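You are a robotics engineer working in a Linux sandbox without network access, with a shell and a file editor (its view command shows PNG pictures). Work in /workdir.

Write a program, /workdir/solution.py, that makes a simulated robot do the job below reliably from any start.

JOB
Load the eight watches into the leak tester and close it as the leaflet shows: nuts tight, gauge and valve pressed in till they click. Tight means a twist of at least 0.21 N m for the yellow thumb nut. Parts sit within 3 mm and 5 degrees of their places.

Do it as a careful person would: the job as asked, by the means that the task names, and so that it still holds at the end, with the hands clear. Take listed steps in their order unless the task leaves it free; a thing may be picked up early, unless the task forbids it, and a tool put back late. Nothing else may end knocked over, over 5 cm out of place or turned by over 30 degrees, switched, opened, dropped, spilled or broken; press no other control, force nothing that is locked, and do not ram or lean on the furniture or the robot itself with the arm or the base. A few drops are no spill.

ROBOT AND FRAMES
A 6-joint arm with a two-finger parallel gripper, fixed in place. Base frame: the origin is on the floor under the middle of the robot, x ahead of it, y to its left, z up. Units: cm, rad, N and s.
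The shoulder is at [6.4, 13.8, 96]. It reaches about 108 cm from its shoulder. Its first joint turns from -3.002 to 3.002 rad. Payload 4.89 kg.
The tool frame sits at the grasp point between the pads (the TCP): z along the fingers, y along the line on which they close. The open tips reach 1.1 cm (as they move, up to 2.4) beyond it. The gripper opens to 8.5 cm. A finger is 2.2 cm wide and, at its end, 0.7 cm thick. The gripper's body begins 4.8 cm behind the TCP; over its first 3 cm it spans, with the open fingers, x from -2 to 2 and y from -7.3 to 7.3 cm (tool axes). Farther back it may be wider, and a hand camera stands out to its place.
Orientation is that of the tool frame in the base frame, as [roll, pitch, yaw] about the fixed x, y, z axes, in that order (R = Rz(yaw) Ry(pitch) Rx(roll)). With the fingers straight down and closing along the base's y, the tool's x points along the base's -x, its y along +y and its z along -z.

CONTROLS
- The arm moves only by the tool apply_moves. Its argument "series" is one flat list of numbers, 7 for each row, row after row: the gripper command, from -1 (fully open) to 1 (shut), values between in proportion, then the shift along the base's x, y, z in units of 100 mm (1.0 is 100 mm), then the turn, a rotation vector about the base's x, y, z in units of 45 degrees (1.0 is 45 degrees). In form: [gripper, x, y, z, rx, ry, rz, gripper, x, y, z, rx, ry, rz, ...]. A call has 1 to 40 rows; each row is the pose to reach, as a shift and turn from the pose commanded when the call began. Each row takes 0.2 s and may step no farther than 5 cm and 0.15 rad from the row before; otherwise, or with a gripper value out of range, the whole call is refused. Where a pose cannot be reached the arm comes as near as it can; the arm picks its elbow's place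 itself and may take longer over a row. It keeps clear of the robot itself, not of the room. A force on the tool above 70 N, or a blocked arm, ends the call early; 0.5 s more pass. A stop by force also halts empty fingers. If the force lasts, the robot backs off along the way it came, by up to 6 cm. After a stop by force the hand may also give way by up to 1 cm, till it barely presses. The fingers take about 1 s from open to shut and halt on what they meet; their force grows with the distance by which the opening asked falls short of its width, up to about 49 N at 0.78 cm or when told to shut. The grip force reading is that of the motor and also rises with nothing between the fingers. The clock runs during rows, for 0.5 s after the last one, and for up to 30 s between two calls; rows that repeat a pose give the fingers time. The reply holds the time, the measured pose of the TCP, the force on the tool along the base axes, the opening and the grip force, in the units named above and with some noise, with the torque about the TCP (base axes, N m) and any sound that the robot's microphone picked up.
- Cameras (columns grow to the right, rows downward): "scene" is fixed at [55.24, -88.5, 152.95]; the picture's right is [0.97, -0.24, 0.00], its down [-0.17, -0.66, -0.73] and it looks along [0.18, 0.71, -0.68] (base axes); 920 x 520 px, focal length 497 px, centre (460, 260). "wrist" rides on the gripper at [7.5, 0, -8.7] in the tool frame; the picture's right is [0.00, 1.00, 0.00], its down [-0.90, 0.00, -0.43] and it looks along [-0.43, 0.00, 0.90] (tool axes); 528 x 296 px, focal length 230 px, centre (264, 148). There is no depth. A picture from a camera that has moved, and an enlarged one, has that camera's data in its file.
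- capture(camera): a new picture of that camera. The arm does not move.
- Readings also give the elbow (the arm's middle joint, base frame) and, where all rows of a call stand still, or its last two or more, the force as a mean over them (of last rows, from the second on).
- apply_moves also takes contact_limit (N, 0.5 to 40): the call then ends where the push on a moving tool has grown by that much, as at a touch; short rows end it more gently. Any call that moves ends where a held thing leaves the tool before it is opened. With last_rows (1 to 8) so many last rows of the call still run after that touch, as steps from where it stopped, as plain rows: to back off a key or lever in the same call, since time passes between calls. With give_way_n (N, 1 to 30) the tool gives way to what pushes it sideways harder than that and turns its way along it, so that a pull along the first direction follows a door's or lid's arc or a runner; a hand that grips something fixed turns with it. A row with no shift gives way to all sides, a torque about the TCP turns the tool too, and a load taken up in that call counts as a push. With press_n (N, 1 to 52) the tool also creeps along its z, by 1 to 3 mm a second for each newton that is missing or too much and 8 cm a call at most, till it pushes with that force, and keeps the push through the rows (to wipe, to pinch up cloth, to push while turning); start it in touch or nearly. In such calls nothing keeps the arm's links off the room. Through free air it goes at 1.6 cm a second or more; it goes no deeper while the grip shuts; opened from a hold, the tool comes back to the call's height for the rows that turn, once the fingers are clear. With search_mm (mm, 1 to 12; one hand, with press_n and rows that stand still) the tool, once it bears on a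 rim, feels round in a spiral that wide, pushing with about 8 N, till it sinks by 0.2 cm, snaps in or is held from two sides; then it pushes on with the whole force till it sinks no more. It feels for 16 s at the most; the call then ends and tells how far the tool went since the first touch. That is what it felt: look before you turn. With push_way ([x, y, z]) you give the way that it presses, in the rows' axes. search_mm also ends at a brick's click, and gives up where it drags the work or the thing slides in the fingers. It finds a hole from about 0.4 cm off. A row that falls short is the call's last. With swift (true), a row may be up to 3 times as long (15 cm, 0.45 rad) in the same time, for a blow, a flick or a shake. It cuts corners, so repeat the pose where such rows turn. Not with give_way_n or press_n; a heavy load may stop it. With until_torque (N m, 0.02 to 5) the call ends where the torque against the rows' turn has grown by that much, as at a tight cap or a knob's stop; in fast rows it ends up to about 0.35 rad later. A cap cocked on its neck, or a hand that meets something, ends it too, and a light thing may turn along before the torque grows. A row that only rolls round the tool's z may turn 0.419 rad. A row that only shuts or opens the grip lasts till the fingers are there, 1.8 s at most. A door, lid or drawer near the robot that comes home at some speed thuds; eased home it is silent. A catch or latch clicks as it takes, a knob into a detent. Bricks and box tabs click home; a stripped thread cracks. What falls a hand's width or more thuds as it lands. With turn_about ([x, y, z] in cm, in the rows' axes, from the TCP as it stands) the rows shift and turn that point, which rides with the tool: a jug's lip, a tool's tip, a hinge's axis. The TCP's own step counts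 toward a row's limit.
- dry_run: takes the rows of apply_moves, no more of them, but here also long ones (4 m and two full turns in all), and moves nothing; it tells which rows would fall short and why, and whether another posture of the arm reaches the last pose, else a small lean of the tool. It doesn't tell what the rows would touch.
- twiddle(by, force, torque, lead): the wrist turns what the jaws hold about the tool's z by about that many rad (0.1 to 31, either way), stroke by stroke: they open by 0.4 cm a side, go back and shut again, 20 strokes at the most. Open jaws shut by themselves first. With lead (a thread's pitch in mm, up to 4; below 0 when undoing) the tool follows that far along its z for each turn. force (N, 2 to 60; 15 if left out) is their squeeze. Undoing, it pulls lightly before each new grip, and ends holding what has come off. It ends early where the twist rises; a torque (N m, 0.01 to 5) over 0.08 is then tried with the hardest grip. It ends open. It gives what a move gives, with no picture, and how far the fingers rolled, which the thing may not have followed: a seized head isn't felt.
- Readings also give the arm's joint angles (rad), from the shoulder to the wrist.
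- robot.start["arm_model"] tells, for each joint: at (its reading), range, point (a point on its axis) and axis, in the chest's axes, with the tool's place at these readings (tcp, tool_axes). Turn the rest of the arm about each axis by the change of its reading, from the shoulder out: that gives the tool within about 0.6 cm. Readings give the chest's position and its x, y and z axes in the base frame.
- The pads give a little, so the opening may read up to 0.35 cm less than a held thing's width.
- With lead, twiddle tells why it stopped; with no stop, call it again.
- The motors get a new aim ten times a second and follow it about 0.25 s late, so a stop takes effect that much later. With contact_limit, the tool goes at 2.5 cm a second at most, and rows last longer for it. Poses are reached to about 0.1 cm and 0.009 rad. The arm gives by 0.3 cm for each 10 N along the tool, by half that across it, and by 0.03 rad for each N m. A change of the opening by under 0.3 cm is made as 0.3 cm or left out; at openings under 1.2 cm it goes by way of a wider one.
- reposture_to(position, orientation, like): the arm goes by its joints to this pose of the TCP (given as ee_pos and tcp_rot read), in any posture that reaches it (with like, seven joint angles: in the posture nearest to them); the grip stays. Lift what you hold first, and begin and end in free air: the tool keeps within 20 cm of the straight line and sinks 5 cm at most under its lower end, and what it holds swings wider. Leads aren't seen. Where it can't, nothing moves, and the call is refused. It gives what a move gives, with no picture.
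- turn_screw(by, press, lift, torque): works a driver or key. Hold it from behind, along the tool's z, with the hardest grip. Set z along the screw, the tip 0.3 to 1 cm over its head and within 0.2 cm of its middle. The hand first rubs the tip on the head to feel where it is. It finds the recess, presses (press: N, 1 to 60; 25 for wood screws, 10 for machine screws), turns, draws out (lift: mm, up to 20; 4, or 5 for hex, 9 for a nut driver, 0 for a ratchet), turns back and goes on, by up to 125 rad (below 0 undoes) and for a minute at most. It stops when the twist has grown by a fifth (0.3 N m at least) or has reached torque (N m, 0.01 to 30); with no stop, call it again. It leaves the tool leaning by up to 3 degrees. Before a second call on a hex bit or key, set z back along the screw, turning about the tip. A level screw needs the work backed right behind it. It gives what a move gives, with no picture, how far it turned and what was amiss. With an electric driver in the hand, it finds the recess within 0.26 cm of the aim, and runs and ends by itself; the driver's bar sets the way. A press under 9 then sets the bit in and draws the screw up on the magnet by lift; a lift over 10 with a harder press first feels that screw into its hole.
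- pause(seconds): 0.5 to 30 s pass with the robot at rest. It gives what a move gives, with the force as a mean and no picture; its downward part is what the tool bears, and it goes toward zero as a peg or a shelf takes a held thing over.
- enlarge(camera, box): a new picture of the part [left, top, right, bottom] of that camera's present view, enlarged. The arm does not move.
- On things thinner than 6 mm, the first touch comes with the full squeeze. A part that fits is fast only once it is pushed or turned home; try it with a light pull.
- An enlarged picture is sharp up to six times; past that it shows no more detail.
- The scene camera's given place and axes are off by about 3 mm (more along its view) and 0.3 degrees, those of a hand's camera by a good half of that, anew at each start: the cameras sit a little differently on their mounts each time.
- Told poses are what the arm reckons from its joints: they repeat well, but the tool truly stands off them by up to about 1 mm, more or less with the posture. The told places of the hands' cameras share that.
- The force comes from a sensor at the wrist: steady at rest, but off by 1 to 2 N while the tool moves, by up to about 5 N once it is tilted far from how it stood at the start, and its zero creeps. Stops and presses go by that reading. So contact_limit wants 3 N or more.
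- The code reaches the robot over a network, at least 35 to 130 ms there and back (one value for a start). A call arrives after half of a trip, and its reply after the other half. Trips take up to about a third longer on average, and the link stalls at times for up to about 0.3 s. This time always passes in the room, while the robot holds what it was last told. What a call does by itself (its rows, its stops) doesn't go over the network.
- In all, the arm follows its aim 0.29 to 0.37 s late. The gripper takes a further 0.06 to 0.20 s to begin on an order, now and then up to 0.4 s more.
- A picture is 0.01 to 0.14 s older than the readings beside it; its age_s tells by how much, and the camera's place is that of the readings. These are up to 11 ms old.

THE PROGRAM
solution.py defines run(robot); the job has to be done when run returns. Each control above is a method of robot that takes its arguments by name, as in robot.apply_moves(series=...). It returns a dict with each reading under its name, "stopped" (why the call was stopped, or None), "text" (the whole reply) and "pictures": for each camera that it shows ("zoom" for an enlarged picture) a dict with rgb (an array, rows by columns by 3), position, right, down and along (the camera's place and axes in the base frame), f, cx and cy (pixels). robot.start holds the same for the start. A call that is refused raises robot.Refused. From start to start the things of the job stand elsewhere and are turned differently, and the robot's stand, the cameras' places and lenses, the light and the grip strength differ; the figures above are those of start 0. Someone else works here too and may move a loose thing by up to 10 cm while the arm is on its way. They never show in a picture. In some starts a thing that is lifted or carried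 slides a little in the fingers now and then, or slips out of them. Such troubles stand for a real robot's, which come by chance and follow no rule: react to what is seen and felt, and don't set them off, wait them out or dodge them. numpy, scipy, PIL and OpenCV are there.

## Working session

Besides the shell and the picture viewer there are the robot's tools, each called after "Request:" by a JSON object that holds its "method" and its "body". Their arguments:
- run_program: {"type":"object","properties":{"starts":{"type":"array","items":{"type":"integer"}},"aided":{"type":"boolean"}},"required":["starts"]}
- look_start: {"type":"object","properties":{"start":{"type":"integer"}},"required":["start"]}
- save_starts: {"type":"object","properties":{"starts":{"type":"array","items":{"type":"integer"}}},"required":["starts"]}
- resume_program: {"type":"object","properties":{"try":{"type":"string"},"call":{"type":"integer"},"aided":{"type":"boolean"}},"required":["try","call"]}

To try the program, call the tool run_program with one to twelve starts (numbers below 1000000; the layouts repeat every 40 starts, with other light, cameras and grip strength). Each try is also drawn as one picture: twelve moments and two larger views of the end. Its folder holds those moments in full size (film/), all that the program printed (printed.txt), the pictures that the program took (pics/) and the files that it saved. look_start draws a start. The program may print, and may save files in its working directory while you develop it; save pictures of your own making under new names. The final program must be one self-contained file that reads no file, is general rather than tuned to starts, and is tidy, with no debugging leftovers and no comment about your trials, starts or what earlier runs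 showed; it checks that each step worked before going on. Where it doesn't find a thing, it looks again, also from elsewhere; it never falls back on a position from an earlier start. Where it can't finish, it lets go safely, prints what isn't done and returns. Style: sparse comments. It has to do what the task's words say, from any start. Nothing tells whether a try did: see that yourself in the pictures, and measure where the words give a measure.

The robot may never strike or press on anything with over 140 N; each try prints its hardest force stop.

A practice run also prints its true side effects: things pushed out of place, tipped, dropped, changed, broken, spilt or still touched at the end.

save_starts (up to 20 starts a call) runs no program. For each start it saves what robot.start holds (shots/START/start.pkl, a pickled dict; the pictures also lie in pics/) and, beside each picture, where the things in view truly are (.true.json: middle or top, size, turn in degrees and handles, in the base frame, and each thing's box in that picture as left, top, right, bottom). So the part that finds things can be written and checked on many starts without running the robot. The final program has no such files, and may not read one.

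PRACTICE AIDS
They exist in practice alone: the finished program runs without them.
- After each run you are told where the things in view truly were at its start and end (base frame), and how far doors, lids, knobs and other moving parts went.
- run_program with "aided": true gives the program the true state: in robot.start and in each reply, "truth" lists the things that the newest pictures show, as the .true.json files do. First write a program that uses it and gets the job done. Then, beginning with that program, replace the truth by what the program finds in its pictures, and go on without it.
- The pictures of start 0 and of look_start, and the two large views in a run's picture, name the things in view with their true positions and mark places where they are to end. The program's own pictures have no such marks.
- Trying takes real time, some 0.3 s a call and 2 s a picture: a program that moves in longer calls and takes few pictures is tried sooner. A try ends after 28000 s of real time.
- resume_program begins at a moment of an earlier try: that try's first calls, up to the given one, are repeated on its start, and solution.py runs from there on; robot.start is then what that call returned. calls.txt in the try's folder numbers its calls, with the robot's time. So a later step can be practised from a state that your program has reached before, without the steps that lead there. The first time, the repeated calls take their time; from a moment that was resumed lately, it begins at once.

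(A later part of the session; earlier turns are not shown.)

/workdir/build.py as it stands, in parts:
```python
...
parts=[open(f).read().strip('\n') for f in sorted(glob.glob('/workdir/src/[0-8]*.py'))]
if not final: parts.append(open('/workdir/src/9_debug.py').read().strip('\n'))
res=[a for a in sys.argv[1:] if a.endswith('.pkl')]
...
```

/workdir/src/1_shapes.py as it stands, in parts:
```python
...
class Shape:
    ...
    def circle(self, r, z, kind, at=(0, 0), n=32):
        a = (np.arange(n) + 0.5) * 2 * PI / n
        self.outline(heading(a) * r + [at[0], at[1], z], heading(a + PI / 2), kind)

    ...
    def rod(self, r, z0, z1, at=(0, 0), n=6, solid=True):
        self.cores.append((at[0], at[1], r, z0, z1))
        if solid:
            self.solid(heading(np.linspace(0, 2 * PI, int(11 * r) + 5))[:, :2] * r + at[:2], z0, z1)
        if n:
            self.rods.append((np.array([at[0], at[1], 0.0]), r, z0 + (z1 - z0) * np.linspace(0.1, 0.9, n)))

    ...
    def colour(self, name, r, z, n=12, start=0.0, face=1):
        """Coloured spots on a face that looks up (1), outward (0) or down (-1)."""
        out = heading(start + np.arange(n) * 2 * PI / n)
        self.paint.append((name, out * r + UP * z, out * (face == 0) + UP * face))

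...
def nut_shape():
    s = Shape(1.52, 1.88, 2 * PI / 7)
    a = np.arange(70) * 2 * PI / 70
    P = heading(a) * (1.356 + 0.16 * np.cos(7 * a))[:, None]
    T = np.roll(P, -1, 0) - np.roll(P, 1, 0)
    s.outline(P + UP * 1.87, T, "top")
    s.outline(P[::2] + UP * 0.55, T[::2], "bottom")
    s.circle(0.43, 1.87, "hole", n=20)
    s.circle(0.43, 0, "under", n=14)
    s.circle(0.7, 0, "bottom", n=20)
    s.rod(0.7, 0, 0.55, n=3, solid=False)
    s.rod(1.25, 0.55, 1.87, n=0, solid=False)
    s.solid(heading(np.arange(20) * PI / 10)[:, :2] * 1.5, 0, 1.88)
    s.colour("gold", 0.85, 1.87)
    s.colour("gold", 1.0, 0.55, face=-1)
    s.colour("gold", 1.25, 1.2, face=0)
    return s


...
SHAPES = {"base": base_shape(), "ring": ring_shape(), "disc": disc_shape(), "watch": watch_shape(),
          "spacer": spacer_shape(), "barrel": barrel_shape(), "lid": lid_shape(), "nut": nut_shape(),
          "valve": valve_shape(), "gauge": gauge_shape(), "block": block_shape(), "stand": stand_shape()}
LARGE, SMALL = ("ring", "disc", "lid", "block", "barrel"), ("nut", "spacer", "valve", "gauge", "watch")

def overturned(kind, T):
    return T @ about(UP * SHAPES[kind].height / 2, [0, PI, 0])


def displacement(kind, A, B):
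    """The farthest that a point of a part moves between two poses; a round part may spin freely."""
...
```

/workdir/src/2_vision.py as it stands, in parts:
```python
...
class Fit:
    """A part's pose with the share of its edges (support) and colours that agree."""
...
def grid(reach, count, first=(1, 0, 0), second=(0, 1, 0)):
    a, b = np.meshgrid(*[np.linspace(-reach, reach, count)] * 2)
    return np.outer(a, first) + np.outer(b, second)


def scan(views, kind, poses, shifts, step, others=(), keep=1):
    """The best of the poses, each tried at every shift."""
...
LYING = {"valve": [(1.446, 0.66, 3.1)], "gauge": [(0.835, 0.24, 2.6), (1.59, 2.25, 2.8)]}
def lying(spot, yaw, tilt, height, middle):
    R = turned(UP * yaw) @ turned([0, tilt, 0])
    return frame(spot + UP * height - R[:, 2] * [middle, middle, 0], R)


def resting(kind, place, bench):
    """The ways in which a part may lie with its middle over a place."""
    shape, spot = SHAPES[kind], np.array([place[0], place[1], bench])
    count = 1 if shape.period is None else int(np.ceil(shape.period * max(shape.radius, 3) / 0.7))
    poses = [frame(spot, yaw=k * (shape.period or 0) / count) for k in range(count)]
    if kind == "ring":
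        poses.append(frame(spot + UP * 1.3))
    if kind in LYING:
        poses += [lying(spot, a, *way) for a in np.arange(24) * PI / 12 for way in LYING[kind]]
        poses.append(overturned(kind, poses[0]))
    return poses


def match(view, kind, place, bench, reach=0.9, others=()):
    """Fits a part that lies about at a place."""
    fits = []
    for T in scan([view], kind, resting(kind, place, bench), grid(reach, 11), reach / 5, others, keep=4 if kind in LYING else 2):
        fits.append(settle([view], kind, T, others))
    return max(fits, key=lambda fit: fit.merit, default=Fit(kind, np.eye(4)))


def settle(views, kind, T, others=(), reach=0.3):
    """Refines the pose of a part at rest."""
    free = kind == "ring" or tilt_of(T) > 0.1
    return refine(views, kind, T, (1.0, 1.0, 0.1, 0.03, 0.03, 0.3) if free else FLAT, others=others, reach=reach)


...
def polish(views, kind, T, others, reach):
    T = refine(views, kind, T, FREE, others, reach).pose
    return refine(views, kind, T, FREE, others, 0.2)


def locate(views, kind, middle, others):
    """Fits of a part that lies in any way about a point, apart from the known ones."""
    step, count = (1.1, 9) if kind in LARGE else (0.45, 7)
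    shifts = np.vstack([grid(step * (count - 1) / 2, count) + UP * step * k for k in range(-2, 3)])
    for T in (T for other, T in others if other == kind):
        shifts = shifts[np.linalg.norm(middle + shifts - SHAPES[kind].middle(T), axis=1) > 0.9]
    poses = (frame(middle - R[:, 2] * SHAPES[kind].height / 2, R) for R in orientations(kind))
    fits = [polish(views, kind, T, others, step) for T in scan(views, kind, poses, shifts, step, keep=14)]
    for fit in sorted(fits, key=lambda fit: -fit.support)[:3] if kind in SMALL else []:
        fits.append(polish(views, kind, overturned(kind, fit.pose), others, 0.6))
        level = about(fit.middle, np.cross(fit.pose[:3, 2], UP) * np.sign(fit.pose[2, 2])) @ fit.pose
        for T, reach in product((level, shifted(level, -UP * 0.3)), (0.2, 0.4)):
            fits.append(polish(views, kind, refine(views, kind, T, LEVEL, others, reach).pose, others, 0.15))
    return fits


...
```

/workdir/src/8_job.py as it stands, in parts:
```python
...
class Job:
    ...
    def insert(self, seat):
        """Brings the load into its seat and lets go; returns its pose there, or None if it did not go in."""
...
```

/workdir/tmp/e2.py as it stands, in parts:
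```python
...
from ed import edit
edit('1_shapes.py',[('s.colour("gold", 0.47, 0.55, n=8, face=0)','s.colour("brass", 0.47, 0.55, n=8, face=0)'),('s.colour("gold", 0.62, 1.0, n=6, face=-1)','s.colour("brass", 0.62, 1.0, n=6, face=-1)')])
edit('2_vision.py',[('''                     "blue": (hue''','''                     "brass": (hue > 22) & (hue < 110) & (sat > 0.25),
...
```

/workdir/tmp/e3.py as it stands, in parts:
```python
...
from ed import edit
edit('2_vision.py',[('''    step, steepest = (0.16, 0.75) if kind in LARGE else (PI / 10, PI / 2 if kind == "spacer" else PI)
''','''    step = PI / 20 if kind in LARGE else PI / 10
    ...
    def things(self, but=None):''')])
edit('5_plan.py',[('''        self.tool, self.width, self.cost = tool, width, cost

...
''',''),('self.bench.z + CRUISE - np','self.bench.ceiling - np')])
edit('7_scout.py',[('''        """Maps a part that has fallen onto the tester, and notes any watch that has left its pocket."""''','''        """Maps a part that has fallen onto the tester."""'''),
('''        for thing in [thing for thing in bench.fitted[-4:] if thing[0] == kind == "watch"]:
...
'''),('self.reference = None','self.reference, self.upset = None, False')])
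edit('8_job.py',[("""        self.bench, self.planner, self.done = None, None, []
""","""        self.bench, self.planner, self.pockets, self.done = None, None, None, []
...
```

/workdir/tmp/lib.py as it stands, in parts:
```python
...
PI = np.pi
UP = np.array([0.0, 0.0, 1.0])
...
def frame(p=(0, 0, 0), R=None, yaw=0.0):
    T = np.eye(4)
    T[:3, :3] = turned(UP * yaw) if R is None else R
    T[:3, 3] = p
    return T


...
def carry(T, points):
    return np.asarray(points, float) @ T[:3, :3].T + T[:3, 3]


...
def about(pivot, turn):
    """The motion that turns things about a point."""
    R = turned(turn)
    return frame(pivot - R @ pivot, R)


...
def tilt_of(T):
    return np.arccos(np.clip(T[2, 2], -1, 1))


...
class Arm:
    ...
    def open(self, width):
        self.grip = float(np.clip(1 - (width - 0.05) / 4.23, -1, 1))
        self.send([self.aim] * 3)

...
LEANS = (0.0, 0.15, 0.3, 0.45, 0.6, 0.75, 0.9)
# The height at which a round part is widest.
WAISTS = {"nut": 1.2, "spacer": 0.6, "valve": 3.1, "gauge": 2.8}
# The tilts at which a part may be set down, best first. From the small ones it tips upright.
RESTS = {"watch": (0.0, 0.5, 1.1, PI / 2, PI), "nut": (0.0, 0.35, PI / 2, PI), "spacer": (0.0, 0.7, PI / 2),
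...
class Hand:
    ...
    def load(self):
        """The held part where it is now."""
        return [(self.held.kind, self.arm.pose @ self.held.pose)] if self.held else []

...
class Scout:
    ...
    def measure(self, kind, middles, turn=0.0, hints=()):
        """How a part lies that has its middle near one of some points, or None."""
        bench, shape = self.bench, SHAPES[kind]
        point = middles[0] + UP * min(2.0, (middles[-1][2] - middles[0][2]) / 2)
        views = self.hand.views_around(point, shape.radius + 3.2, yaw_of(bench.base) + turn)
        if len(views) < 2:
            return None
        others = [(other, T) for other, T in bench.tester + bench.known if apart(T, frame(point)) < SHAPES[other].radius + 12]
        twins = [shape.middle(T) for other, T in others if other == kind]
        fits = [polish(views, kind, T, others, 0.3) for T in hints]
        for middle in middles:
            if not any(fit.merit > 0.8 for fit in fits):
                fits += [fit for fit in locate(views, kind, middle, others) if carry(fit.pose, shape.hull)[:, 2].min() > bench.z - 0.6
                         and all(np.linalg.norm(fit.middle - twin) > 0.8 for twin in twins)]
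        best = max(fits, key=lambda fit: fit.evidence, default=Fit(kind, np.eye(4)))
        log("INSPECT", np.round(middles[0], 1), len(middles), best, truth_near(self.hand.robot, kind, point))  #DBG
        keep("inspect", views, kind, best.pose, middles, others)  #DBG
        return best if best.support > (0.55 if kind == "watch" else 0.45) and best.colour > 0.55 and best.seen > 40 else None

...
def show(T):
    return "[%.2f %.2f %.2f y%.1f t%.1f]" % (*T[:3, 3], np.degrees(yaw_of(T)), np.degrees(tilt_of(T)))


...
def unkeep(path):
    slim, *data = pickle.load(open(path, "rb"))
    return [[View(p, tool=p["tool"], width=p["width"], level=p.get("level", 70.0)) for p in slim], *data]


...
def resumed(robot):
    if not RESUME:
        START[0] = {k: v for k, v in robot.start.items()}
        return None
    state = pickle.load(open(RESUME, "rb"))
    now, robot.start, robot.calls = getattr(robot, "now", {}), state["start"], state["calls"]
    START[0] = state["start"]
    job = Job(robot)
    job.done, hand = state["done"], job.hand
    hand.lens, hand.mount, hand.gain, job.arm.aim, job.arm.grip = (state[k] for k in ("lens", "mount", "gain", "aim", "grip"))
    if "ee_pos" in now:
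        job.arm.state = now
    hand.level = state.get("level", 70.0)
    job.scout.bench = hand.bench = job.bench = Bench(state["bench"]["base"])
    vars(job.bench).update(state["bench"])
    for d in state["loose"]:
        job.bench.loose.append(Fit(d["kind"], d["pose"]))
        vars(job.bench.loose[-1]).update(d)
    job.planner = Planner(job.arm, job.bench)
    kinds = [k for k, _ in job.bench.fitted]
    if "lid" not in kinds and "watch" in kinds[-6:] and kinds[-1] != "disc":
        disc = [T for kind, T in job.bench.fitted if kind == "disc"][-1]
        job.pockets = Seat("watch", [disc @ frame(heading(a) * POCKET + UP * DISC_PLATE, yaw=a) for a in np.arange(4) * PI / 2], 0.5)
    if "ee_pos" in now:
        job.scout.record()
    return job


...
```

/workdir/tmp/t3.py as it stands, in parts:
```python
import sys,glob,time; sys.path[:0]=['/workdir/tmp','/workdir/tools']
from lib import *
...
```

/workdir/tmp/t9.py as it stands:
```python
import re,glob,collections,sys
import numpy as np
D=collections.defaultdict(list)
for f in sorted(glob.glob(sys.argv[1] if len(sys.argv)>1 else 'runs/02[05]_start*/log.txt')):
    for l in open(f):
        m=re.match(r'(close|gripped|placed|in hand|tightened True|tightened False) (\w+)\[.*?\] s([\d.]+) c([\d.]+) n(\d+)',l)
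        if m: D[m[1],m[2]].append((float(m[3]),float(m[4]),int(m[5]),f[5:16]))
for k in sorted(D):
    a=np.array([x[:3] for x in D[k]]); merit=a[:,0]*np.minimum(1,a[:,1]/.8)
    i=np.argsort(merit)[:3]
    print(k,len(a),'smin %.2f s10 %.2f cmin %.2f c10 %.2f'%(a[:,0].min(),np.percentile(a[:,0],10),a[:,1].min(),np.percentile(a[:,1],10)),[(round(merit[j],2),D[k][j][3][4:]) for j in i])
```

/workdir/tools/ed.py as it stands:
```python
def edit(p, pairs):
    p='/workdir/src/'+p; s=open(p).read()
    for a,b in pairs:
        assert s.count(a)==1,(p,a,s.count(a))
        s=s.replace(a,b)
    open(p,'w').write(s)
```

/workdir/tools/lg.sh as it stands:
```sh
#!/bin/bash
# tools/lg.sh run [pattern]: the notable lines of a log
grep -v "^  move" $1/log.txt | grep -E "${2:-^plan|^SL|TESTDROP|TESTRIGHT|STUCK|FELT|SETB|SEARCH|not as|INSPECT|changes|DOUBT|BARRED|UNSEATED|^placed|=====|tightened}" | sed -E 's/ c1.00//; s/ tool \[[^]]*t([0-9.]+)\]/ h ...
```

```bash
cd /workdir && python3 - <<'EOF'
import sys; sys.path.insert(0,'/workdir/tools')
from ed import edit
edit('1_shapes.py',[('''    s.circle(0.7, 0, "bottom", n=20)
    s.rod(0.7, 0, 0.55, n=3, solid=False)
''','''    s.circle(0.8, 0, "bottom", n=20)
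    s.circle(0.8, 0.55, "foot", n=20)
    s.rod(0.8, 0, 0.55, n=3, solid=False)
'''),
('''    s.colour("gold", 1.0, 0.55, face=-1)''','''    s.colour("gold", 1.05, 0.55, face=-1)'''),
('''

def overturned(kind, T):
    return T @ about(UP * SHAPES[kind].height / 2, [0, PI, 0])
''','''# The height at which a small part is widest.
WAISTS = {"nut": 1.2, "spacer": 0.6, "valve": 3.1, "gauge": 2.8, "watch": 0.55}


def overturned(kind, T, height=None):
    return T @ about(UP * (height or SHAPES[kind].height / 2), [PI, 0, 0])
''')])
edit('5_plan.py',[('''# The height at which a round part is widest.
WAISTS = {"nut": 1.2, "spacer": 0.6, "valve": 3.1, "gauge": 2.8}
''','')])
edit('2_vision.py',[('''    if kind == "ring":
        poses.append(frame(spot + UP * 1.3))
    if kind in LYING:
        poses += [lying(spot, a, *way) for a in np.arange(24) * PI / 12 for way in LYING[kind]]
        poses.append(overturned(kind, poses[0]))
    return poses
''','''    if kind == "ring":
        poses.append(frame(spot + UP * 1.3))
    if kind in ("nut", "valve", "gauge"):
        poses += [overturned(kind, T) for T in poses]
    return poses + [lying(spot, a, *way) for a in np.arange(24) * PI / 12 for way in LYING.get(kind, ())]
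'''),
('''    fits = []
    for T in scan([view], kind, resting(kind, place, bench), grid(reach, 11), reach / 5, others, keep=4 if kind in LYING else 2):
        fits.append(settle([view], kind, T, others))
    return max(fits, key=lambda fit: fit.merit, default=Fit(kind, np.eye(4)))
''','''    keep = 4 if kind in ("nut", "valve", "gauge") else 2
    starts = scan([view], kind, resting(kind, place, bench), grid(reach, 11), reach / 5, others, keep)
    return max((settle([view], kind, T, others) for T in starts), key=lambda fit: fit.merit, default=Fit(kind, np.eye(4)))
'''),
('''def locate(views''','''def lookalikes(views, fit, others):
    """The fits of a small part that lies the other way up."""
    heights = {WAISTS[fit.kind], SHAPES[fit.kind].height / 2} if fit.kind in SMALL else ()
    return [polish(views, fit.kind, overturned(fit.kind, fit.pose, height), others, 0.5) for height in heights]


def locate(views'''),
('''        fits.append(polish(views, kind, overturned(kind, fit.pose), others, 0.6))
''','''        fits += lookalikes(views, fit, others)
''')])
edit('7_scout.py',[('''        fits = [polish(views, kind, T, others, 0.3) for T in hints]
        for middle in middles:
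            if not any(fit.merit > 0.8 for fit in fits):
                fits += [fit for fit in locate(views, kind, middle, others) if carry(fit.pose, shape.hull)[:, 2].min() > bench.z - 0.6
                         and all(np.linalg.norm(fit.middle - twin) > 0.8 for twin in twins)]
''','''
        def possible(fit):
            sunk = bench.z - carry(fit.pose, shape.hull)[:, 2].min()
            return sunk < (0.6 if kind in LARGE else 0.35) and all(np.linalg.norm(fit.middle - twin) > 0.8 for twin in twins)

        fits = [polish(views, kind, T, others, 0.3) for T in hints]
        fits = list(filter(possible, fits + [other for fit in fits for other in lookalikes(views, fit, others)]))
        for middle in middles:
            if not any(fit.merit > 0.8 for fit in fits):
                fits += filter(possible, locate(views, kind, middle, others))
''')])
edit('8_job.py',[('> 16:','> 24:')])
EOF
sed -n '/^LARGE, SMALL/,+8p' src/1_shapes.py; python3 build.py lib; python3 tmp/t3.py runs/026_start50/k1*inspect_nut.pkl
cat > tmp/t13.py <<'EOF'
import sys,glob,time; sys.path[:0]=['/workdir/tmp','/workdir/tools']
from lib import *
# nut matches in close and scouting views
bad=0;n=0
for f in sorted(glob.glob('runs/02[056]_start*/k*_wide_nut.pkl')+glob.glob('runs/02[056]_start*/k*_close_nut.pkl')):
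    views,kind,T,*_=unkeep(f)
    z=74.0 if T[2,3]<73.6 else T[2,3]
    fit=match(views[0],'nut',T[:3,3],z); n+=1
    if tilt_of(fit.pose)>1 or fit.merit<0.7 or 'start50' in f: print(f,fit)
print(n)
EOF
python3 tmp/t13.py
```

```text
LARGE, SMALL = ("ring", "disc", "lid", "block", "barrel"), ("nut", "spacer", "valve", "gauge", "watch")
# The height at which a small part is widest.
WAISTS = {"nut": 1.2, "spacer": 0.6, "valve": 3.1, "gauge": 2.8, "watch": 0.55}


def overturned(kind, T, height=None):
    return T @ about(UP * (height or SHAPES[kind].height / 2), [PI, 0, 0])


runs/026_start50/k108_inspect_nut.pkl was nut[62.93 -66.33 73.44 y10.4 t0.1] s0.74 c1.00 n311 
      nut[62.93 -66.34 75.87 y113.3 t179.5] s0.87 c1.00 n324 2.4
runs/026_start50/k119_inspect_nut.pkl was nut[65.17 -48.74 73.44 y35.7 t0.2] s0.84 c1.00 n314 
      nut[65.17 -48.74 75.87 y87.2 t179.7] s0.96 c1.00 n334 2.4
runs/026_start50/k129_inspect_nut.pkl was nut[66.01 -47.98 73.44 y35.8 t0.3] s0.83 c1.00 n314 
      nut[66.01 -47.99 75.88 y-169.9 t179.5] s0.92 c1.00 n333 2.5
runs/026_start50/k139_inspect_nut.pkl was nut[65.93 -48.00 73.41 y35.7 t0.3] s0.84 c1.00 n311 
      nut[65.94 -48.00 75.85 y-15.7 t179.8] s0.95 c1.00 n330 2.4
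runs/026_start50/k149_inspect_nut.pkl was nut[65.98 -47.99 73.42 y35.7 t0.1] s0.85 c1.00 n311 
      nut[65.98 -48.00 75.86 y87.2 t179.7] s0.98 c1.00 n331 2.4
runs/026_start50/k093_wide_nut.pkl nut[69.74 -56.36 73.98 y33.0 t0.0] s0.83 c1.00 n105
runs/026_start50/k094_close_nut.pkl nut[69.74 -56.37 74.00 y32.9 t0.1] s0.93 c1.00 n105
runs/026_start50/k098_wide_nut.pkl nut[66.23 -63.48 73.98 y-5.0 t0.0] s0.99 c1.00 n100
runs/026_start50/k099_close_nut.pkl nut[66.24 -63.44 73.99 y-5.0 t0.1] s0.97 c1.00 n100
runs/026_start50/k103_wide_nut.pkl nut[62.95 -66.34 75.84 y11.0 t179.2] s0.87 c1.00 n106
runs/026_start50/k104_close_nut.pkl nut[62.96 -66.34 75.85 y10.3 t179.4] s0.93 c1.00 n110
runs/026_start50/k106_wide_nut.pkl nut[62.95 -66.33 75.85 y11.0 t179.1] s0.87 c1.00 n106
runs/026_start50/k107_close_nut.pkl nut[62.96 -66.33 75.86 y10.4 t179.4] s0.92 c1.00 n110
runs/026_start50/k109_wide_nut.pkl nut[62.95 -66.34 75.89 y10.6 t179.0] s0.89 c1.00 n102
runs/026_start50/k110_close_nut.pkl nut[62.96 -66.32 75.84 y10.5 t179.4] s0.97 c1.00 n104
runs/026_start50/k114_wide_nut.pkl nut[65.20 -48.71 75.88 y35.6 t179.1] s0.80 c1.00 n107
runs/026_start50/k115_close_nut.pkl nut[65.19 -48.73 75.85 y35.8 t179.3] s0.92 c1.00 n110
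runs/026_start50/k117_wide_nut.pkl nut[65.17 -48.73 75.89 y35.6 t179.2] s0.77 c1.00 n107
runs/026_start50/k118_close_nut.pkl nut[65.20 -48.75 75.83 y35.8 t179.3] s0.92 c1.00 n110
runs/026_start50/k120_wide_nut.pkl nut[65.18 -48.74 75.88 y35.9 t179.0] s0.88 c1.00 n102
runs/026_start50/k121_close_nut.pkl nut[65.20 -48.75 75.87 y35.8 t179.4] s0.96 c1.00 n108
runs/026_start50/k124_wide_nut.pkl nut[66.00 -47.98 75.89 y35.9 t179.2] s0.84 c1.00 n107
runs/026_start50/k125_close_nut.pkl nut[66.01 -47.97 75.85 y35.9 t179.3] s0.93 c1.00 n110
runs/026_start50/k127_wide_nut.pkl nut[66.02 -47.98 75.86 y36.1 t179.6] s0.94 c1.00 n102
runs/026_start50/k128_close_nut.pkl nut[66.01 -48.00 75.85 y36.0 t179.4] s0.98 c1.00 n104
runs/026_start50/k130_wide_nut.pkl nut[65.98 -47.97 75.90 y35.8 t179.7] s0.88 c1.00 n100
runs/026_start50/k131_close_nut.pkl nut[66.02 -47.98 75.83 y35.9 t179.4] s1.00 c1.00 n104
runs/026_start50/k134_wide_nut.pkl nut[65.93 -47.98 75.87 y35.6 t179.3] s0.82 c1.00 n106
runs/026_start50/k135_close_nut.pkl nut[65.95 -48.01 75.84 y35.7 t179.4] s0.92 c1.00 n110
runs/026_start50/k137_wide_nut.pkl nut[65.93 -48.00 75.85 y35.9 t179.1] s0.94 c1.00 n102
runs/026_start50/k138_close_nut.pkl nut[65.97 -48.00 75.84 y35.8 t179.4] s0.98 c1.00 n104
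runs/026_start50/k140_wide_nut.pkl nut[65.86 -47.92 74.00 y36.1 t0.0] s0.87 c1.00 n90
runs/026_start50/k141_close_nut.pkl nut[65.93 -48.01 75.80 y35.9 t179.6] s0.95 c1.00 n85
runs/026_start50/k144_wide_nut.pkl nut[65.98 -47.99 75.89 y35.7 t179.0] s0.80 c1.00 n106
runs/026_start50/k145_close_nut.pkl nut[66.01 -47.99 75.84 y35.7 t179.3] s0.92 c1.00 n110
runs/026_start50/k147_wide_nut.pkl nut[66.01 -48.00 75.85 y35.8 t179.0] s0.93 c1.00 n102
runs/026_start50/k148_close_nut.pkl nut[66.02 -48.00 75.86 y35.8 t179.3] s0.98 c1.00 n104
runs/026_start50/k150_wide_nut.pkl nut[65.98 -47.97 75.90 y35.6 t179.9] s0.91 c1.00 n101
runs/026_start50/k151_close_nut.pkl nut[66.01 -47.97 75.82 y35.7 t179.3] s1.00 c1.00 n104
175
```

```bash
cd /workdir && python3 - <<'EOF'
import sys; sys.path.insert(0,'/workdir/tools')
from ed import edit
edit('9_debug.py',[('''        job.arm.state = now
''','''        job.arm.state = now
    if job.arm.aim is None:
        job.arm.aim = job.arm.pose
''')])
EOF
python3 build.py lib; python3 - <<'EOF'
import sys,pickle; sys.path[:0]=['/workdir/tmp']
from lib import *
s=pickle.load(open('runs/026_start50/c353.pkl','rb'))
s['aim']=None; s['calls']=581; s['grip']=0.0
s['bench']['fitted'].append(('nut',frame((85.13,-8.47,83.93),yaw=0.9)))
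s['loose']=[d for d in s['loose'] if not (d['kind']=='nut' and abs(d['pose'][0,3]-69.72)<.5)]
print([(d['kind'],show(d['pose'])) for d in s['loose']], s['done'])
pickle.dump(s,open('runs/026_start50/c581.pkl','wb'))
EOF
tail -3 runs/026_start50/calls.txt; cat build.py; python3 build.py runs/026_start50/c581.pkl
```

```text
[('block', '[57.38 -14.47 73.97 y0.1 t0.0]'), ('nut', '[83.03 -52.95 73.97 y25.9 t0.0]'), ('nut', '[66.19 -63.47 73.97 y-5.2 t0.0]'), ('valve', '[63.28 -4.47 74.67 y-103.8 t82.7]'), ('gauge', '[64.98 -31.48 73.96 y0.0 t0.0]')] ['ring', 'lower disc', 'lower watches', 'lower spacer', 'upper disc', 'upper watches', 'upper spacer', 'barrel', 'lid']
579 1204.8 s apply_moves
580 1206.5 s apply_moves
581 1208.5 s apply_moves
import sys,glob,re,os
final='final' in sys.argv
extra=[a for a in sys.argv[1:] if a.endswith('.py')]
parts=[open(f).read().strip('\n') for f in sorted(glob.glob('/workdir/src/[0-8]*.py'))]
if not final: parts.append(open('/workdir/src/9_debug.py').read().strip('\n'))
res=[a for a in sys.argv[1:] if a.endswith('.pkl')]
if not final: parts.append('RESUME = %r' % (os.path.abspath(res[0]) if res else None))
if 'fast' in sys.argv: parts.append('FAST = True')
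parts+=[open(f).read() for f in extra]
text='\n\n\n'.join(parts)+'\n'
if final: text=''.join(l for l in text.splitlines(True) if '#DBG' not in l)
open('/workdir/tmp/lib.py' if 'lib' in sys.argv else '/workdir/solution.py','w').write(text)
compile(text,'solution.py','exec')
```

Request:
{"method": "resume_program", "body": {"try": "026_start50", "call": 581}}

```text
start 50: the program ran to its end; ended at 2099 s after 258 calls; force stops 0; side effects: none; picture: runs/027_start50/film.png
truly, at the start (base frame, cm): red sealing ring middle [86.5, 33.7, 75.5], turned 15.0 degrees; clear pressure barrel middle [88.3, 11.3, 77.5], turned -100.0 degrees; blue pressure lid middle [81.1, -38.9, 75.7], turned 172.0 degrees; carousel disc middle [62.7, 40.1, 74.8], turned 134.0 degrees; orange spacer middle [57.8, 3.6, 74.6], turned 163.0 degrees; sealed grey watch middle [81.4, -23.5, 74.5], turned 114.0 degrees; sealed grey watch middle [57.1, -24.1, 74.5], turned -126.0 degrees; sealed grey watch middle [54.9, -39.1, 74.5], turned -81.0 degrees; sealed grey watch middle [53.5, -45.2, 74.5], turned 61.0 degrees; carousel disc middle [63.4, 16.8, 74.8], turned -91.0 degrees; orange spacer middle [55.4, -2.5, 74.6], turned 6.0 degrees; sealed grey watch middle [64.4, -25.3, 74.5], turned -82.0 degrees; sealed grey watch middle [54.4, -52.2, 74.5], turned -49.0 degrees; sealed grey watch middle [62.2, -38.5, 74.5], turned -170.0 degrees; sealed grey watch middle [62.9, -44.9, 74.5], turned -87.0 degrees; yellow thumb nut middle [69.8, -56.4, 74.9], turned 33.0 degrees
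truly, at the end (base frame, cm): red sealing ring middle [76.0, -8.4, 75.8], turned -13.0 degrees; clear pressure barrel middle [76.0, -8.5, 79.6], turned -119.0 degrees; blue pressure lid middle [75.2, -9.9, 84.3], turned 150.0 degrees; carousel disc middle [76.0, -8.5, 77.6], turned 90.0 degrees; sealed grey watch middle [76.1, -4.6, 80.5], turned 89.0 degrees; sealed grey watch middle [72.1, -8.5, 77.7], turned 179.0 degrees; sealed grey watch middle [72.1, -8.4, 80.5], turned 179.0 degrees; carousel disc middle [76.0, -8.5, 80.4], turned -92.0 degrees; sealed grey watch middle [76.1, -4.6, 77.7], turned 90.0 degrees; yellow thumb nut middle [85.2, -8.5, 84.8], turned 41.0 degrees; yellow thumb nut middle [71.4, -0.5, 84.8], turned -60.0 degrees; yellow thumb nut middle [71.4, -16.5, 84.8], turned -62.0 degrees; pressure gauge middle [76.0, -8.5, 86.9], turned 158.0 degrees; red relief valve middle [66.2, -17.0, 77.9], turned 171.0 degrees; fitting holder middle [57.5, -14.5, 74.9], turned -90.0 degrees; leaflet middle [108.6, -9.7, 87.3], turned -90.0 degrees
```

```bash
cd /workdir && for r in runs/026_start{54,40,42,44,47,55,56,58,81}; do echo $r; tools/lg.sh $r "^SL|STUCK|FELT|SETB|SEARCH|not as|INSPECT|DOUBT|BARRED|tightened False" | cut -c1-130; done; python3 tmp/t9.py 'runs/026_start*/log.txt' | sed 's/np.float64//g' | grep -E "close|placed|tight"
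```

```text
runs/026_start54
STUCK gauge 0.8621929080884314
FELT 0.12585066611505624 [0.03 0.05 0.13 y1.1 t1.0]
runs/026_start40
DOUBT disc[73.45 44.20 73.96 y54.9 t0.1] s0.99 n200
SEARCH valve 1
INSPECT [67.9 10.  76.1] 1 valve[67.08 11.58 74.64 y28.4 t82.9] s0.85 n343 TRUTH []
runs/026_start42
SLIPPED watch [62.92 -21.79 79.00 y-97.6 t0.3] 154.4 3.52 0.2 
SEARCH watch 3
INSPECT [ 80.7 -39.4  74.8] 1 watch[80.66 -39.75 73.95 y136.0 t0.5] s0.79 c0.96 n300 TRUTH []
SLIPPED nut [77.91 -4.25 84.41 y41.9 t0.1] 710.4 2.55 0.0 
SEARCH nut 1
runs/026_start44
DOUBT watch[67.15 -30.16 73.94 y94.8 t0.1] s0.96 n100
SLIPPED watch [66.83 -18.42 78.96 y-113.9 t0.3] 287.7 3.53 0.1 
SEARCH watch 1
SLIPPED barrel [78.19 15.72 78.94 y-1.8 t0.3] 677.1 0.0 33.6 
SEARCH barrel 1
runs/026_start47
not as planned watch[56.61 -31.79 73.98 y165.5 t0.0] s0.45 c0.83 n100 False
not as planned watch[56.56 -31.79 73.98 y165.8 t0.0] s0.57 n100 False
SLIPPED barrel [82.91 9.35 78.98 y-11.7 t0.2] 565.5 0.0 28.8 
SEARCH barrel 1
STUCK barrel 0.48612947446216026
STUCK nut 0.6006739420703155
not as planned valve[68.06 -23.28 74.62 y17.0 t83.4] s0.37 n123 False
SEARCH valve 1
INSPECT [ 73.6 -27.9  76.1] 1 valve[72.11 -28.58 74.63 y-51.4 t82.8] s0.72 c0.94 n320 TRUTH []
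runs/026_start55
DOUBT disc[56.12 24.80 73.93 y3.6 t0.0] s1.00 n200
not as planned valve[82.72 -18.17 74.61 y29.0 t83.7] s0.51 c0.95 n61 False
DOUBT valve[82.36 -16.46 74.44 y-6.8 t82.4] s0.56 n91
INSPECT [ 84.2 -16.7  74.7] 1 valve[82.10 -16.51 76.27 y-165.1 t113.4] s0.88 n319 TRUTH []
SEARCH valve 1
INSPECT [ 80.1 -15.2  87.9] 1 valve[80.02 -14.14 88.08 y116.9 t178.3] s0.20 c0.00 n246 TRUTH []
INSPECT [ 85.5 -29.9  76.2] 1 valve[85.74 -31.81 74.52 y-2.8 t82.1] s0.82 n329 TRUTH []
not as planned gauge[55.54 -29.82 74.28 y-116.6 t45.9] s0.34 n114 False
not as planned gauge[54.85 -31.60 73.92 y-0.0 t0.0] s0.48 n96 False
runs/026_start56
runs/026_start58
runs/026_start81
SEARCH valve 1
INSPECT [ 71.6 -31.9  76.1] 1 valve[72.33 -33.87 74.62 y10.5 t82.2] s0.80 n329 TRUTH []
('close', 'barrel') 12 smin 0.80 s10 0.80 cmin 1.00 c10 1.00 [((0.8), 'start50'), ((0.8), 'start47'), ((0.83), 'start47')]
('close', 'disc') 22 smin 0.08 s10 0.93 cmin 0.50 c10 1.00 [((0.05), 'start40'), ((0.09), 'start55'), ((0.93), 'start47')]
('close', 'gauge') 18 smin 0.76 s10 0.78 cmin 0.98 c10 1.00 [((0.76), 'start58'), ((0.78), 'start47'), ((0.78), 'start81')]
('close', 'lid') 10 smin 0.85 s10 0.87 cmin 1.00 c10 1.00 [((0.85), 'start47'), ((0.87), 'start44'), ((0.87), 'start56')]
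('close', 'nut') 47 smin 0.40 s10 0.44 cmin 1.00 c10 1.00 [((0.4), 'start50'), ((0.41), 'start50'), ((0.41), 'start50')]
('close', 'ring') 10 smin 0.89 s10 0.90 cmin 1.00 c10 1.00 [((0.89), 'start47'), ((0.9), 'start44'), ((0.9), 'start54')]
('close', 'spacer') 20 smin 0.95 s10 0.98 cmin 1.00 c10 1.00 [((0.95), 'start40'), ((0.98), 'start40'), ((0.98), 'start42')]
('close', 'valve') 22 smin 0.56 s10 0.81 cmin 1.00 c10 1.00 [((0.56), 'start55'), ((0.81), 'start47'), ((0.81), 'start47')]
('close', 'watch') 118 smin 0.15 s10 0.88 cmin 0.67 c10 0.89 [((0.13), 'start50'), ((0.13), 'start44'), ((0.81), 'start47')]
('placed', 'barrel') 10 smin 0.65 s10 0.68 cmin 1.00 c10 1.00 [((0.65), 'start50'), ((0.68), 'start81'), ((0.72), 'start55')]
('placed', 'disc') 20 smin 0.92 s10 0.92 cmin 1.00 c10 1.00 [((0.92), 'start42'), ((0.92), 'start44'), ((0.92), 'start50')]
('placed', 'gauge') 9 smin 0.85 s10 0.87 cmin 1.00 c10 1.00 [((0.85), 'start47'), ((0.88), 'start44'), ((0.91), 'start81')]
('placed', 'lid') 10 smin 0.81 s10 0.82 cmin 1.00 c10 1.00 [((0.81), 'start50'), ((0.82), 'start56'), ((0.83), 'start40')]
('placed', 'nut') 28 smin 0.88 s10 0.92 cmin 1.00 c10 1.00 [((0.88), 'start47'), ((0.92), 'start40'), ((0.92), 'start54')]
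('placed', 'ring') 10 smin 0.86 s10 0.86 cmin 1.00 c10 1.00 [((0.86), 'start44'), ((0.86), 'start55'), ((0.88), 'start56')]
('placed', 'spacer') 20 smin 0.95 s10 0.97 cmin 0.93 c10 0.95 [((0.95), 'start81'), ((0.96), 'start54'), ((0.97), 'start50')]
('placed', 'valve') 9 smin 0.89 s10 0.91 cmin 1.00 c10 1.00 [((0.89), 'start40'), ((0.92), 'start55'), ((0.92), 'start58')]
('placed', 'watch') 80 smin 0.83 s10 0.88 cmin 0.78 c10 0.83 [((0.83), 'start47'), ((0.86), 'start47'), ((0.86), 'start81')]
('tightened True', 'nut') 54 smin 0.90 s10 0.91 cmin 1.00 c10 1.00 [((0.9), 'start40'), ((0.9), 'start42'), ((0.9), 'start42')]
```

```bash
cd /workdir; tools/lg.sh runs/027_start50 | head -50; echo; grep -v "^  move" runs/026_start47/log.txt | grep -B6 -A8 "STUCK" | cut -c1-190; echo; grep -v "^  move" runs/026_start54/log.txt | grep -B6 -A8 "STUCK" | cut -c1-190
```

```text
===== nuts call 583 time 1212.8 cpu 1
plan nut[66.19 -63.47 73.97 y-5.2 t0.0] s0.93 n105 final hand180.0 cost 0.41 0.8 to0.0
not as planned nut[66.19 -63.47 73.97 y-5.2 t0.0] s0.93 n105 False
plan nut[83.04 -52.92 73.97 y25.8 t0.0] s0.98 n103 RELAY hand171.4 cost 0.55 0.8 to0.0
plan nut[74.00 -52.00 73.97 y25.8 t0.0] s0.00 c0.00 n0 final hand180.0 cost 0.41 0.8 to0.0
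placed nut[71.31 -0.50 83.93 y89.3 t0.4] s0.97 n103 [-0.00 0.02 -0.03 y12.2 t0.4]
plan nut[65.92 -48.02 75.87 y36.1 t179.6] s0.89 n72 RELAY hand145.6 cost 1.61 0.8 to90.0
SEARCH nut 1
changes []
INSPECT [ 66.3 -47.7  75.1] 1 nut[65.51 -48.85 75.42 y-30.8 t90.2] s0.73 n334 TRUTH []
plan nut[65.51 -48.85 75.42 y-30.8 t90.2] s0.73 n334 RELAY hand122.7 cost 1.74 0.8 to0.0
plan nut[66.00 -48.00 73.97 y4.8 t0.0] s0.00 c0.00 n0 final hand180.0 cost 0.40 0.8 to0.0
placed nut[71.34 -16.45 83.92 y26.9 t0.1] s0.95 n105 [0.00 -0.01 -0.04 y1.2 t0.1]
tightened True nut[71.35 -0.51 83.85 y94.2 t0.1] s0.93 n105 [-0.01 -0.03 -0.01 y17.1 t0.1]
tightened True nut[85.17 -8.47 83.86 y48.5 t0.2] s0.96 n102 [0.02 -0.03 -0.01 y-3.1 t0.2]
tightened True nut[71.34 -16.41 83.86 y33.1 t0.2] s0.94 n105 [0.02 0.02 -0.00 y7.4 t0.2]
tightened True nut[71.36 -16.45 83.86 y40.8 t0.1] s0.92 n105 [0.02 -0.02 -0.01 y15.1 t0.1]
tightened True nut[85.14 -8.49 83.88 y40.7 t0.2] s0.93 n105 [-0.01 -0.02 0.02 y-10.9 t0.2]
tightened True nut[71.35 -0.52 83.84 y93.8 t0.3] s0.97 n102 [-0.01 -0.03 -0.03 y16.7 t0.3]
===== valve call 740 time 1893.2 cpu 21
plan valve[63.28 -4.47 74.67 y-103.8 t82.7] s0.69 n104 RELAY hand180.0 cost 2.26 0.8 to82.8
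SEARCH valve 1
changes [[63.9, -7.0, 77.0]]
INSPECT [64.2 -7.  77.7] 1 valve[65.74 -12.84 77.27 y-5.8 t96.0] s0.20 c0.00 n205 TRUTH []
INSPECT [57.6  4.  76.2] 1 valve[58.43 5.84 74.59 y-10.6 t82.5] s0.81 n358 TRUTH []
plan valve[58.43 5.84 74.59 y-10.6 t82.5] s0.81 n358 final hand134.2 cost 1.62 0.8 to0.0
placed valve[66.19 -16.95 75.92 y90.0 t0.3] s0.97 n89 [0.02 -0.05 -0.04 y-0.0 t0.3]
===== gauge call 803 time 2034.4 cpu 37
plan gauge[65.00 -31.45 73.96 y-0.1 t0.0] s0.68 n124 final hand180.0 cost 0.41 0.8 to0.0
SLIPPED gauge [69.47 -22.04 85.74 y3.8 t0.2] 2053.6 1.09 1.4 
SEARCH gauge 1
changes []
plan gauge[68.36 -24.88 73.96 y-0.0 t0.0] s0.81 n120 final hand180.0 cost 0.42 0.8 to0.0
placed gauge[75.93 -8.48 85.06 y45.0 t0.1] s0.92 n121 [-0.01 -0.01 -0.01 y-0.0 t0.1]

plan barrel[83.83 12.39 73.99 y-0.1 t0.1] s0.86 c1.00 n265 final tool [83.85 19.53 81.71 y179.9 t179.9] cost 0.41 0.8 goal [75.96 -8.50 76.09 y-15.1 t0.0]
close barrel[83.83 12.40 74.00 y-3.1 t0.2] s0.83 c1.00 n213 was [83.83 12.39 73.99 y-0.1 t0.1]
closed 0.55 36.1
gripped barrel[83.81 12.43 74.01 y-2.9 t0.2] s0.89 c1.00 n131 free [-0.00 0.01 0.01 y-0.0 t0.0] in tool [0.02 0.03 -0.02 y-0.5 t0.3]
in hand barrel[75.96 -8.44 85.97 y-15.1 t0.5] s0.81 c1.00 n132 same 0.53 of 0.89 change [-0.00 0.02 -0.05 y-0.0 t0.2] 
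lowered [0.04 -0.00 0.49 y-0.1 t0.2] [0.2, 0.1, -1.7]
STUCK barrel 0.48612947446216026
in hand barrel[75.88 -8.37 85.53 y-15.3 t0.7] s0.79 c1.00 n141 same 0.15 of 0.89 change [-0.10 0.07 -0.55 y-0.0 t0.7] SLID
in hand barrel[75.91 -8.57 86.10 y-15.3 t0.1] s0.76 c1.00 n142 same 0.76 of 0.89 change [-0.00 0.01 -0.01 y-0.0 t0.1] 
lowered [0.06 0.00 0.05 y-0.1 t0.2] [0.2, -0.2, -1.9]
lowered [-0.04 0.01 0.02 y-0.1 t0.2] [0.4, -0.1, -1.7]
placed barrel[75.91 -8.50 76.09 y-15.1 t0.4] s0.73 c1.00 n149 [-0.06 -0.01 -0.00 y-0.0 t0.4]

===== lid call 354 time 622.1 cpu 46

--
plan nut[69.55 -60.59 74.01 y36.0 t0.1] s0.85 c1.00 n103 final tool [69.55 -60.59 76.93 y138.9 t179.9] cost 0.42 0.8 goal [71.38 -0.52 84.65 y77.0 t0.0]
close nut[69.57 -60.62 74.04 y36.0 t0.0] s0.93 c1.00 n105 was [69.56 -60.61 74.02 y36.6 t0.1]
closed 3.0 18.3
gripped nut[69.53 -60.62 74.04 y36.2 t0.2] s0.96 c1.00 n100 free [0.00 0.01 0.01 y0.1 t0.2] in tool [-0.01 -0.02 0.00 y-0.2 t0.4]
in hand nut[71.41 -0.45 86.78 y76.8 t0.4] s0.95 c1.00 n100 same 0.96 of 0.96 change [0.01 -0.03 -0.06 y0.0 t0.2] 
lowered [0.06 -0.01 0.60 y0.2 t0.1] [0.3, -0.3, -0.9]
STUCK nut 0.6006739420703155
in hand nut[71.47 -0.54 86.80 y77.4 t0.9] s0.96 c1.00 n100 same 0.96 of 0.96 change [0.00 -0.02 -0.05 y0.1 t0.8] 
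lowered [-0.03 0.01 0.04 y0.2 t0.2] [-0.2, 0.2, 0.2]
twiddle [71.31, -0.53, 87.4] 15.359 None fingers rolled: 15.359 | strokes: 6
twiddle [71.4, -0.51, 87.37] 15.708 None fingers rolled: 15.708 | strokes: 6
twiddle [71.41, -0.54, 87.38] 1.937 None fingers rolled: 1.937 | strokes: 2
placed nut[71.37 -0.48 84.00 y90.9 t0.8] s0.93 c1.00 n104 [0.04 0.02 0.02 y13.9 t0.8]

plan nut[54.55 -50.43 74.01 y44.5 t0.0] s0.73 c1.00 n90 final tool [54.56 -50.43 76.92 y121.6 t180.0] cost 0.40 0.8 goal [71.34 -16.45 84.65 y77.0 t0.0]

close gauge[49.08 -5.65 74.29 y165.9 t47.3] s0.88 c1.00 n118 was [49.01 -5.67 74.32 y165.1 t46.5]
close gauge[49.06 -5.76 74.32 y163.6 t47.4] s0.84 c1.00 n96 was [49.08 -5.65 74.29 y165.9 t47.3]
closed 4.4 39.3
gripped gauge[48.98 -5.72 74.22 y166.3 t45.5] s0.86 c1.00 n91 free [0.04 0.02 0.01 y-0.3 t0.8] in tool [0.00 -0.06 0.05 y-2.6 t2.0]
in hand gauge[71.10 -3.52 87.26 y165.2 t1.6] s0.96 c1.00 n91 same 0.97 of 0.86 change [-0.15 -0.06 -0.03 y0.2 t2.3] 
lowered [0.04 -0.02 0.86 y0.1 t0.1] [-0.3, 0.5, -0.6]
STUCK gauge 0.8621929080884314
in hand gauge[71.14 -3.49 87.34 y165.2 t1.3] s0.96 c1.00 n91 same 0.93 of 0.86 change [-0.13 -0.06 -0.03 y0.2 t2.0] 
lowered [0.02 0.02 0.88 y0.1 t0.1] [-0.5, 1.1, -1.0]
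FELT 0.12585066611505624 [0.03 0.05 0.13 y1.1 t1.0]
placed gauge[71.01 -3.47 85.10 y165.1 t0.3] s0.95 c1.00 n96 [0.01 -0.02 -0.02 y0.0 t0.3]
```

```bash
cd /workdir && grep -v "^  move" runs/026_start55/log.txt | sed -n '/===== valve/,$p' | cut -c1-200; grep -v "^  move" runs/026_start42/log.txt | grep -A16 "SLIPPED nut" | cut -c1-200
```

```text
===== valve call 444 time 1288.8 cpu 41

plan valve[82.72 -18.17 74.61 y29.0 t83.7] s0.51 c0.95 n61 RELAY tool [85.60 -16.59 76.70 y-151.3 t168.5] cost 0.80 0.8 goal [85.96 -31.88 74.59 y89.0 t82.8]
forget valve[82.72 -18.17 74.61 y29.0 t83.7] s0.51 c0.95 n61
not as planned valve[82.72 -18.17 74.61 y29.0 t83.7] s0.51 c0.95 n61 False

plan valve[82.38 -16.37 74.43 y-9.1 t81.6] s0.56 c1.00 n91 RELAY tool [85.73 -16.87 76.68 y171.5 t162.8] cost 0.54 0.8 goal [85.72 -31.86 74.59 y80.8 t82.8]
close valve[82.30 -16.52 74.61 y-7.0 t84.5] s0.56 c1.00 n88 was [82.36 -16.46 74.44 y-6.8 t82.4]
forget valve[82.36 -16.46 74.44 y-6.8 t82.4] s0.56 c1.00 n91
DOUBT valve[82.36 -16.46 74.44 y-6.8 t82.4] s0.56 c1.00 n91
INSPECT [ 84.2 -16.7  74.7] 1 valve[82.10 -16.51 76.27 y-165.1 t113.4] s0.88 c1.00 n319 TRUTH []

plan valve[82.10 -16.51 76.27 y-165.1 t113.4] s0.88 c1.00 n319 RELAY tool [85.37 -16.82 76.79 y174.7 t157.1] cost 1.52 0.8 goal [85.83 -31.88 74.58 y35.2 t82.8]
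close valve[82.12 -16.53 76.29 y-165.0 t113.3] s0.93 c1.00 n113 was [82.10 -16.51 76.27 y-165.1 t113.4]
closed 2.0 48.9
gripped valve[82.12 -16.52 76.28 y-165.4 t113.3] s0.81 c0.67 n84 free [-0.00 -0.00 -0.00 y-0.0 t0.0] in tool [-0.05 -0.00 0.06 y0.4 t0.3]
in hand valve[85.88 -31.89 87.95 y32.7 t83.4] s0.89 c0.67 n83 same 0.88 of 0.81 change [0.01 0.00 0.01 y-0.0 t0.2] 
lowered [0.02 0.01 0.06 y0.1 t0.4] [0.5, -0.8, 1.1]
SEARCH valve 1
changes [[83.7, -16.4, 76.9]]
INSPECT [ 80.1 -15.2  87.9] 1 valve[80.02 -14.14 88.08 y116.9 t178.3] s0.20 c0.00 n246 TRUTH []
INSPECT [ 85.5 -29.9  76.2] 1 valve[85.74 -31.81 74.52 y-2.8 t82.1] s0.82 c1.00 n329 TRUTH []

plan valve[85.74 -31.81 74.52 y-2.8 t82.1] s0.82 c1.00 n329 final tool [86.00 -28.06 76.73 y-94.0 t145.6] cost 2.44 0.8 goal [61.10 -21.98 75.92 y-105.1 t0.0]
close valve[85.72 -31.86 74.59 y-3.0 t82.6] s0.94 c1.00 n89 was [85.74 -31.81 74.52 y-2.8 t82.1]
closed 1.96 48.6
gripped valve[85.71 -31.84 74.54 y-3.5 t83.6] s0.92 c1.00 n63 free [0.00 0.01 -0.01 y-0.0 t0.3] in tool [-0.12 -0.02 0.05 y0.3 t1.0]
in hand valve[61.08 -21.96 78.12 y-105.2 t0.3] s0.97 c0.50 n63 same 0.95 of 0.92 change [0.00 -0.00 0.01 y-0.0 t0.5] 
lowered [-0.02 -0.04 0.58 y-0.2 t0.2] [-0.4, 0.7, -2.9]
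placed valve[61.13 -21.93 75.91 y-105.1 t0.2] s0.92 c1.00 n92 [-0.05 0.01 -0.01 y0.0 t0.2]

===== gauge call 526 time 1470.6 cpu 59

plan gauge[55.54 -29.82 74.28 y-116.6 t45.9] s0.34 c1.00 n114 final tool [54.28 -32.34 77.22 y63.4 t134.2] cost 0.84 0.8 goal [70.92 -13.49 85.02 y-30.1 t0.0]
not as planned gauge[55.54 -29.82 74.28 y-116.6 t45.9] s0.34 c1.00 n114 False

plan gauge[54.84 -31.53 73.92 y0.0 t0.0] s0.48 c1.00 n96 final tool [54.84 -31.53 78.12 y120.0 t180.0] cost 0.41 0.8 goal [70.92 -13.49 85.02 y29.9 t0.0]
not as planned gauge[54.85 -31.60 73.92 y-0.0 t0.0] s0.48 c1.00 n96 False

plan gauge[54.85 -31.60 73.92 y-0.0 t0.0] s0.65 c1.00 n119 final tool [54.85 -31.60 78.12 y120.0 t180.0] cost 0.41 0.8 goal [70.92 -13.49 85.02 y29.9 t0.0]
close gauge[54.84 -31.58 73.89 y19.4 t0.2] s0.85 c1.00 n118 was [54.87 -31.60 73.92 y-0.0 t0.0]
close gauge[54.85 -31.57 73.90 y19.0 t0.2] s0.93 c1.00 n121 was [54.84 -31.58 73.89 y19.4 t0.2]
closed 4.37 47.3
gripped gauge[54.81 -31.58 73.93 y21.0 t0.2] s0.91 c1.00 n115 free [-0.01 0.02 0.02 y0.0 t0.2] in tool [0.00 0.00 -0.01 y-2.0 t0.0]
in hand gauge[70.93 -13.45 87.23 y44.8 t0.3] s0.86 c1.00 n115 same 0.88 of 0.91 change [0.00 0.00 0.00 y0.0 t0.1] 
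lowered [0.03 -0.05 0.11 y-0.1 t0.2] [0.1, 0.2, 1.2]
placed gauge[70.90 -13.51 85.04 y44.9 t0.2] s0.96 c1.00 n122 [-0.03 -0.00 0.02 y0.0 t0.2]
SLIPPED nut [77.91 -4.25 84.41 y41.9 t0.1] 710.4 2.55 0.0 
SEARCH nut 1
changes []

plan nut[48.45 -22.88 73.96 y31.0 t0.0] s0.98 c1.00 n100 final tool [48.45 -22.88 76.87 y108.2 t180.0] cost 0.42 0.8 goal [80.20 6.58 84.61 y103.0 t0.0]
close nut[48.43 -22.92 73.97 y31.0 t0.1] s0.99 c1.00 n100 was [48.45 -22.88 73.96 y31.0 t0.0]
closed 2.84 18.2
gripped nut[48.48 -22.91 73.96 y31.9 t0.1] s0.92 c1.00 n84 free [-0.01 -0.00 -0.01 y-0.0 t0.1] in tool [-0.01 0.01 0.03 y-0.9 t0.2]
in hand nut[80.22 6.62 86.78 y102.8 t0.0] s0.95 c1.00 n84 same 0.94 of 0.92 change [-0.00 -0.01 -0.03 y0.0 t0.2] 
lowered [-0.03 -0.01 -0.00 y-0.2 t0.3] [-0.1, -0.7, 0.2]
twiddle [80.15, 6.55, 87.33] 17.0 None fingers rolled: 17.0 | strokes: 7
twiddle [80.16, 6.58, 87.12] 16.005 None fingers rolled: 16.005 | strokes: 6
placed nut[80.18 6.53 83.89 y117.7 t0.4] s0.95 c1.00 n100 [-0.05 0.03 -0.06 y14.7 t0.4]

plan nut[49.41 -17.37 73.96 y3.5 t0.0] s0.97 c1.00 n105 final tool [49.41 -17.37 76.88 y132.0 t180.0] cost 0.41 0.8 goal [66.38 14.53 84.61 y51.5 t0.0]
close nut[49.40 -17.38 73.97 y3.4 t0.1] s1.00 c1.00 n100 was [49.41 -17.37 73.96 y3.5 t0.0]
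closed 2.99 19.6
```

```bash
cd /workdir && grep -h "^twiddle" runs/02[567]_start*/log.txt | sed -E 's/\[[^]]*\]//; s/[0-9]+\.[0-9]+/N/g; s/strokes: [0-9]+//' | sort | uniq -c | sort -rn | cut -c1-260; grep -ho "heard[^|]*" runs/02[567]_start*/log.txt | sort | uniq -c; grep "^twiddle" runs/026_start58/log.txt | tail -8 | cut -c1-250; grep -i "twiddle" runs/026_start58/calls.txt | tail -3; ls runs/026_start58 | grep -v pkl
```

```text
    132 twiddle  N None fingers rolled: N | 
    102 twiddle  N the twist at the wrist rose to the torque asked for fingers rolled: N | 
      4 heard: pop
     38 heard: snap
twiddle [71.39, -21.45, 87.38] 17.0 None fingers rolled: 17.0 | strokes: 7
twiddle [71.42, -21.47, 87.14] 16.005 None fingers rolled: 16.005 | strokes: 6
twiddle [71.43, -21.46, 86.82] 5.096 the twist at the wrist rose to the torque asked for fingers rolled: 5.096 | strokes: 4
twiddle [71.4, -5.54, 86.78] 4.136 the twist at the wrist rose to the torque asked for fingers rolled: 4.136 | strokes: 4
twiddle [85.2, -13.48, 86.85] 4.869 the twist at the wrist rose to the torque asked for fingers rolled: 4.869 | strokes: 4
twiddle [85.21, -13.48, 86.78] 0.0 the twist at the wrist rose to the torque asked for fingers rolled: 0.0 | strokes: 2
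twiddle [71.41, -5.55, 86.81] 0.017 the twist at the wrist rose to the torque asked for fingers rolled: 0.017 | strokes: 2
twiddle [71.4, -21.47, 86.84] 0.157 the twist at the wrist rose to the torque asked for fingers rolled: 0.157 | strokes: 2
463 1256.8 s twiddle
470 1278.2 s twiddle
477 1299.0 s twiddle
calls.txt
film
film.png
log.txt
pics
printed.txt
solution.py
```

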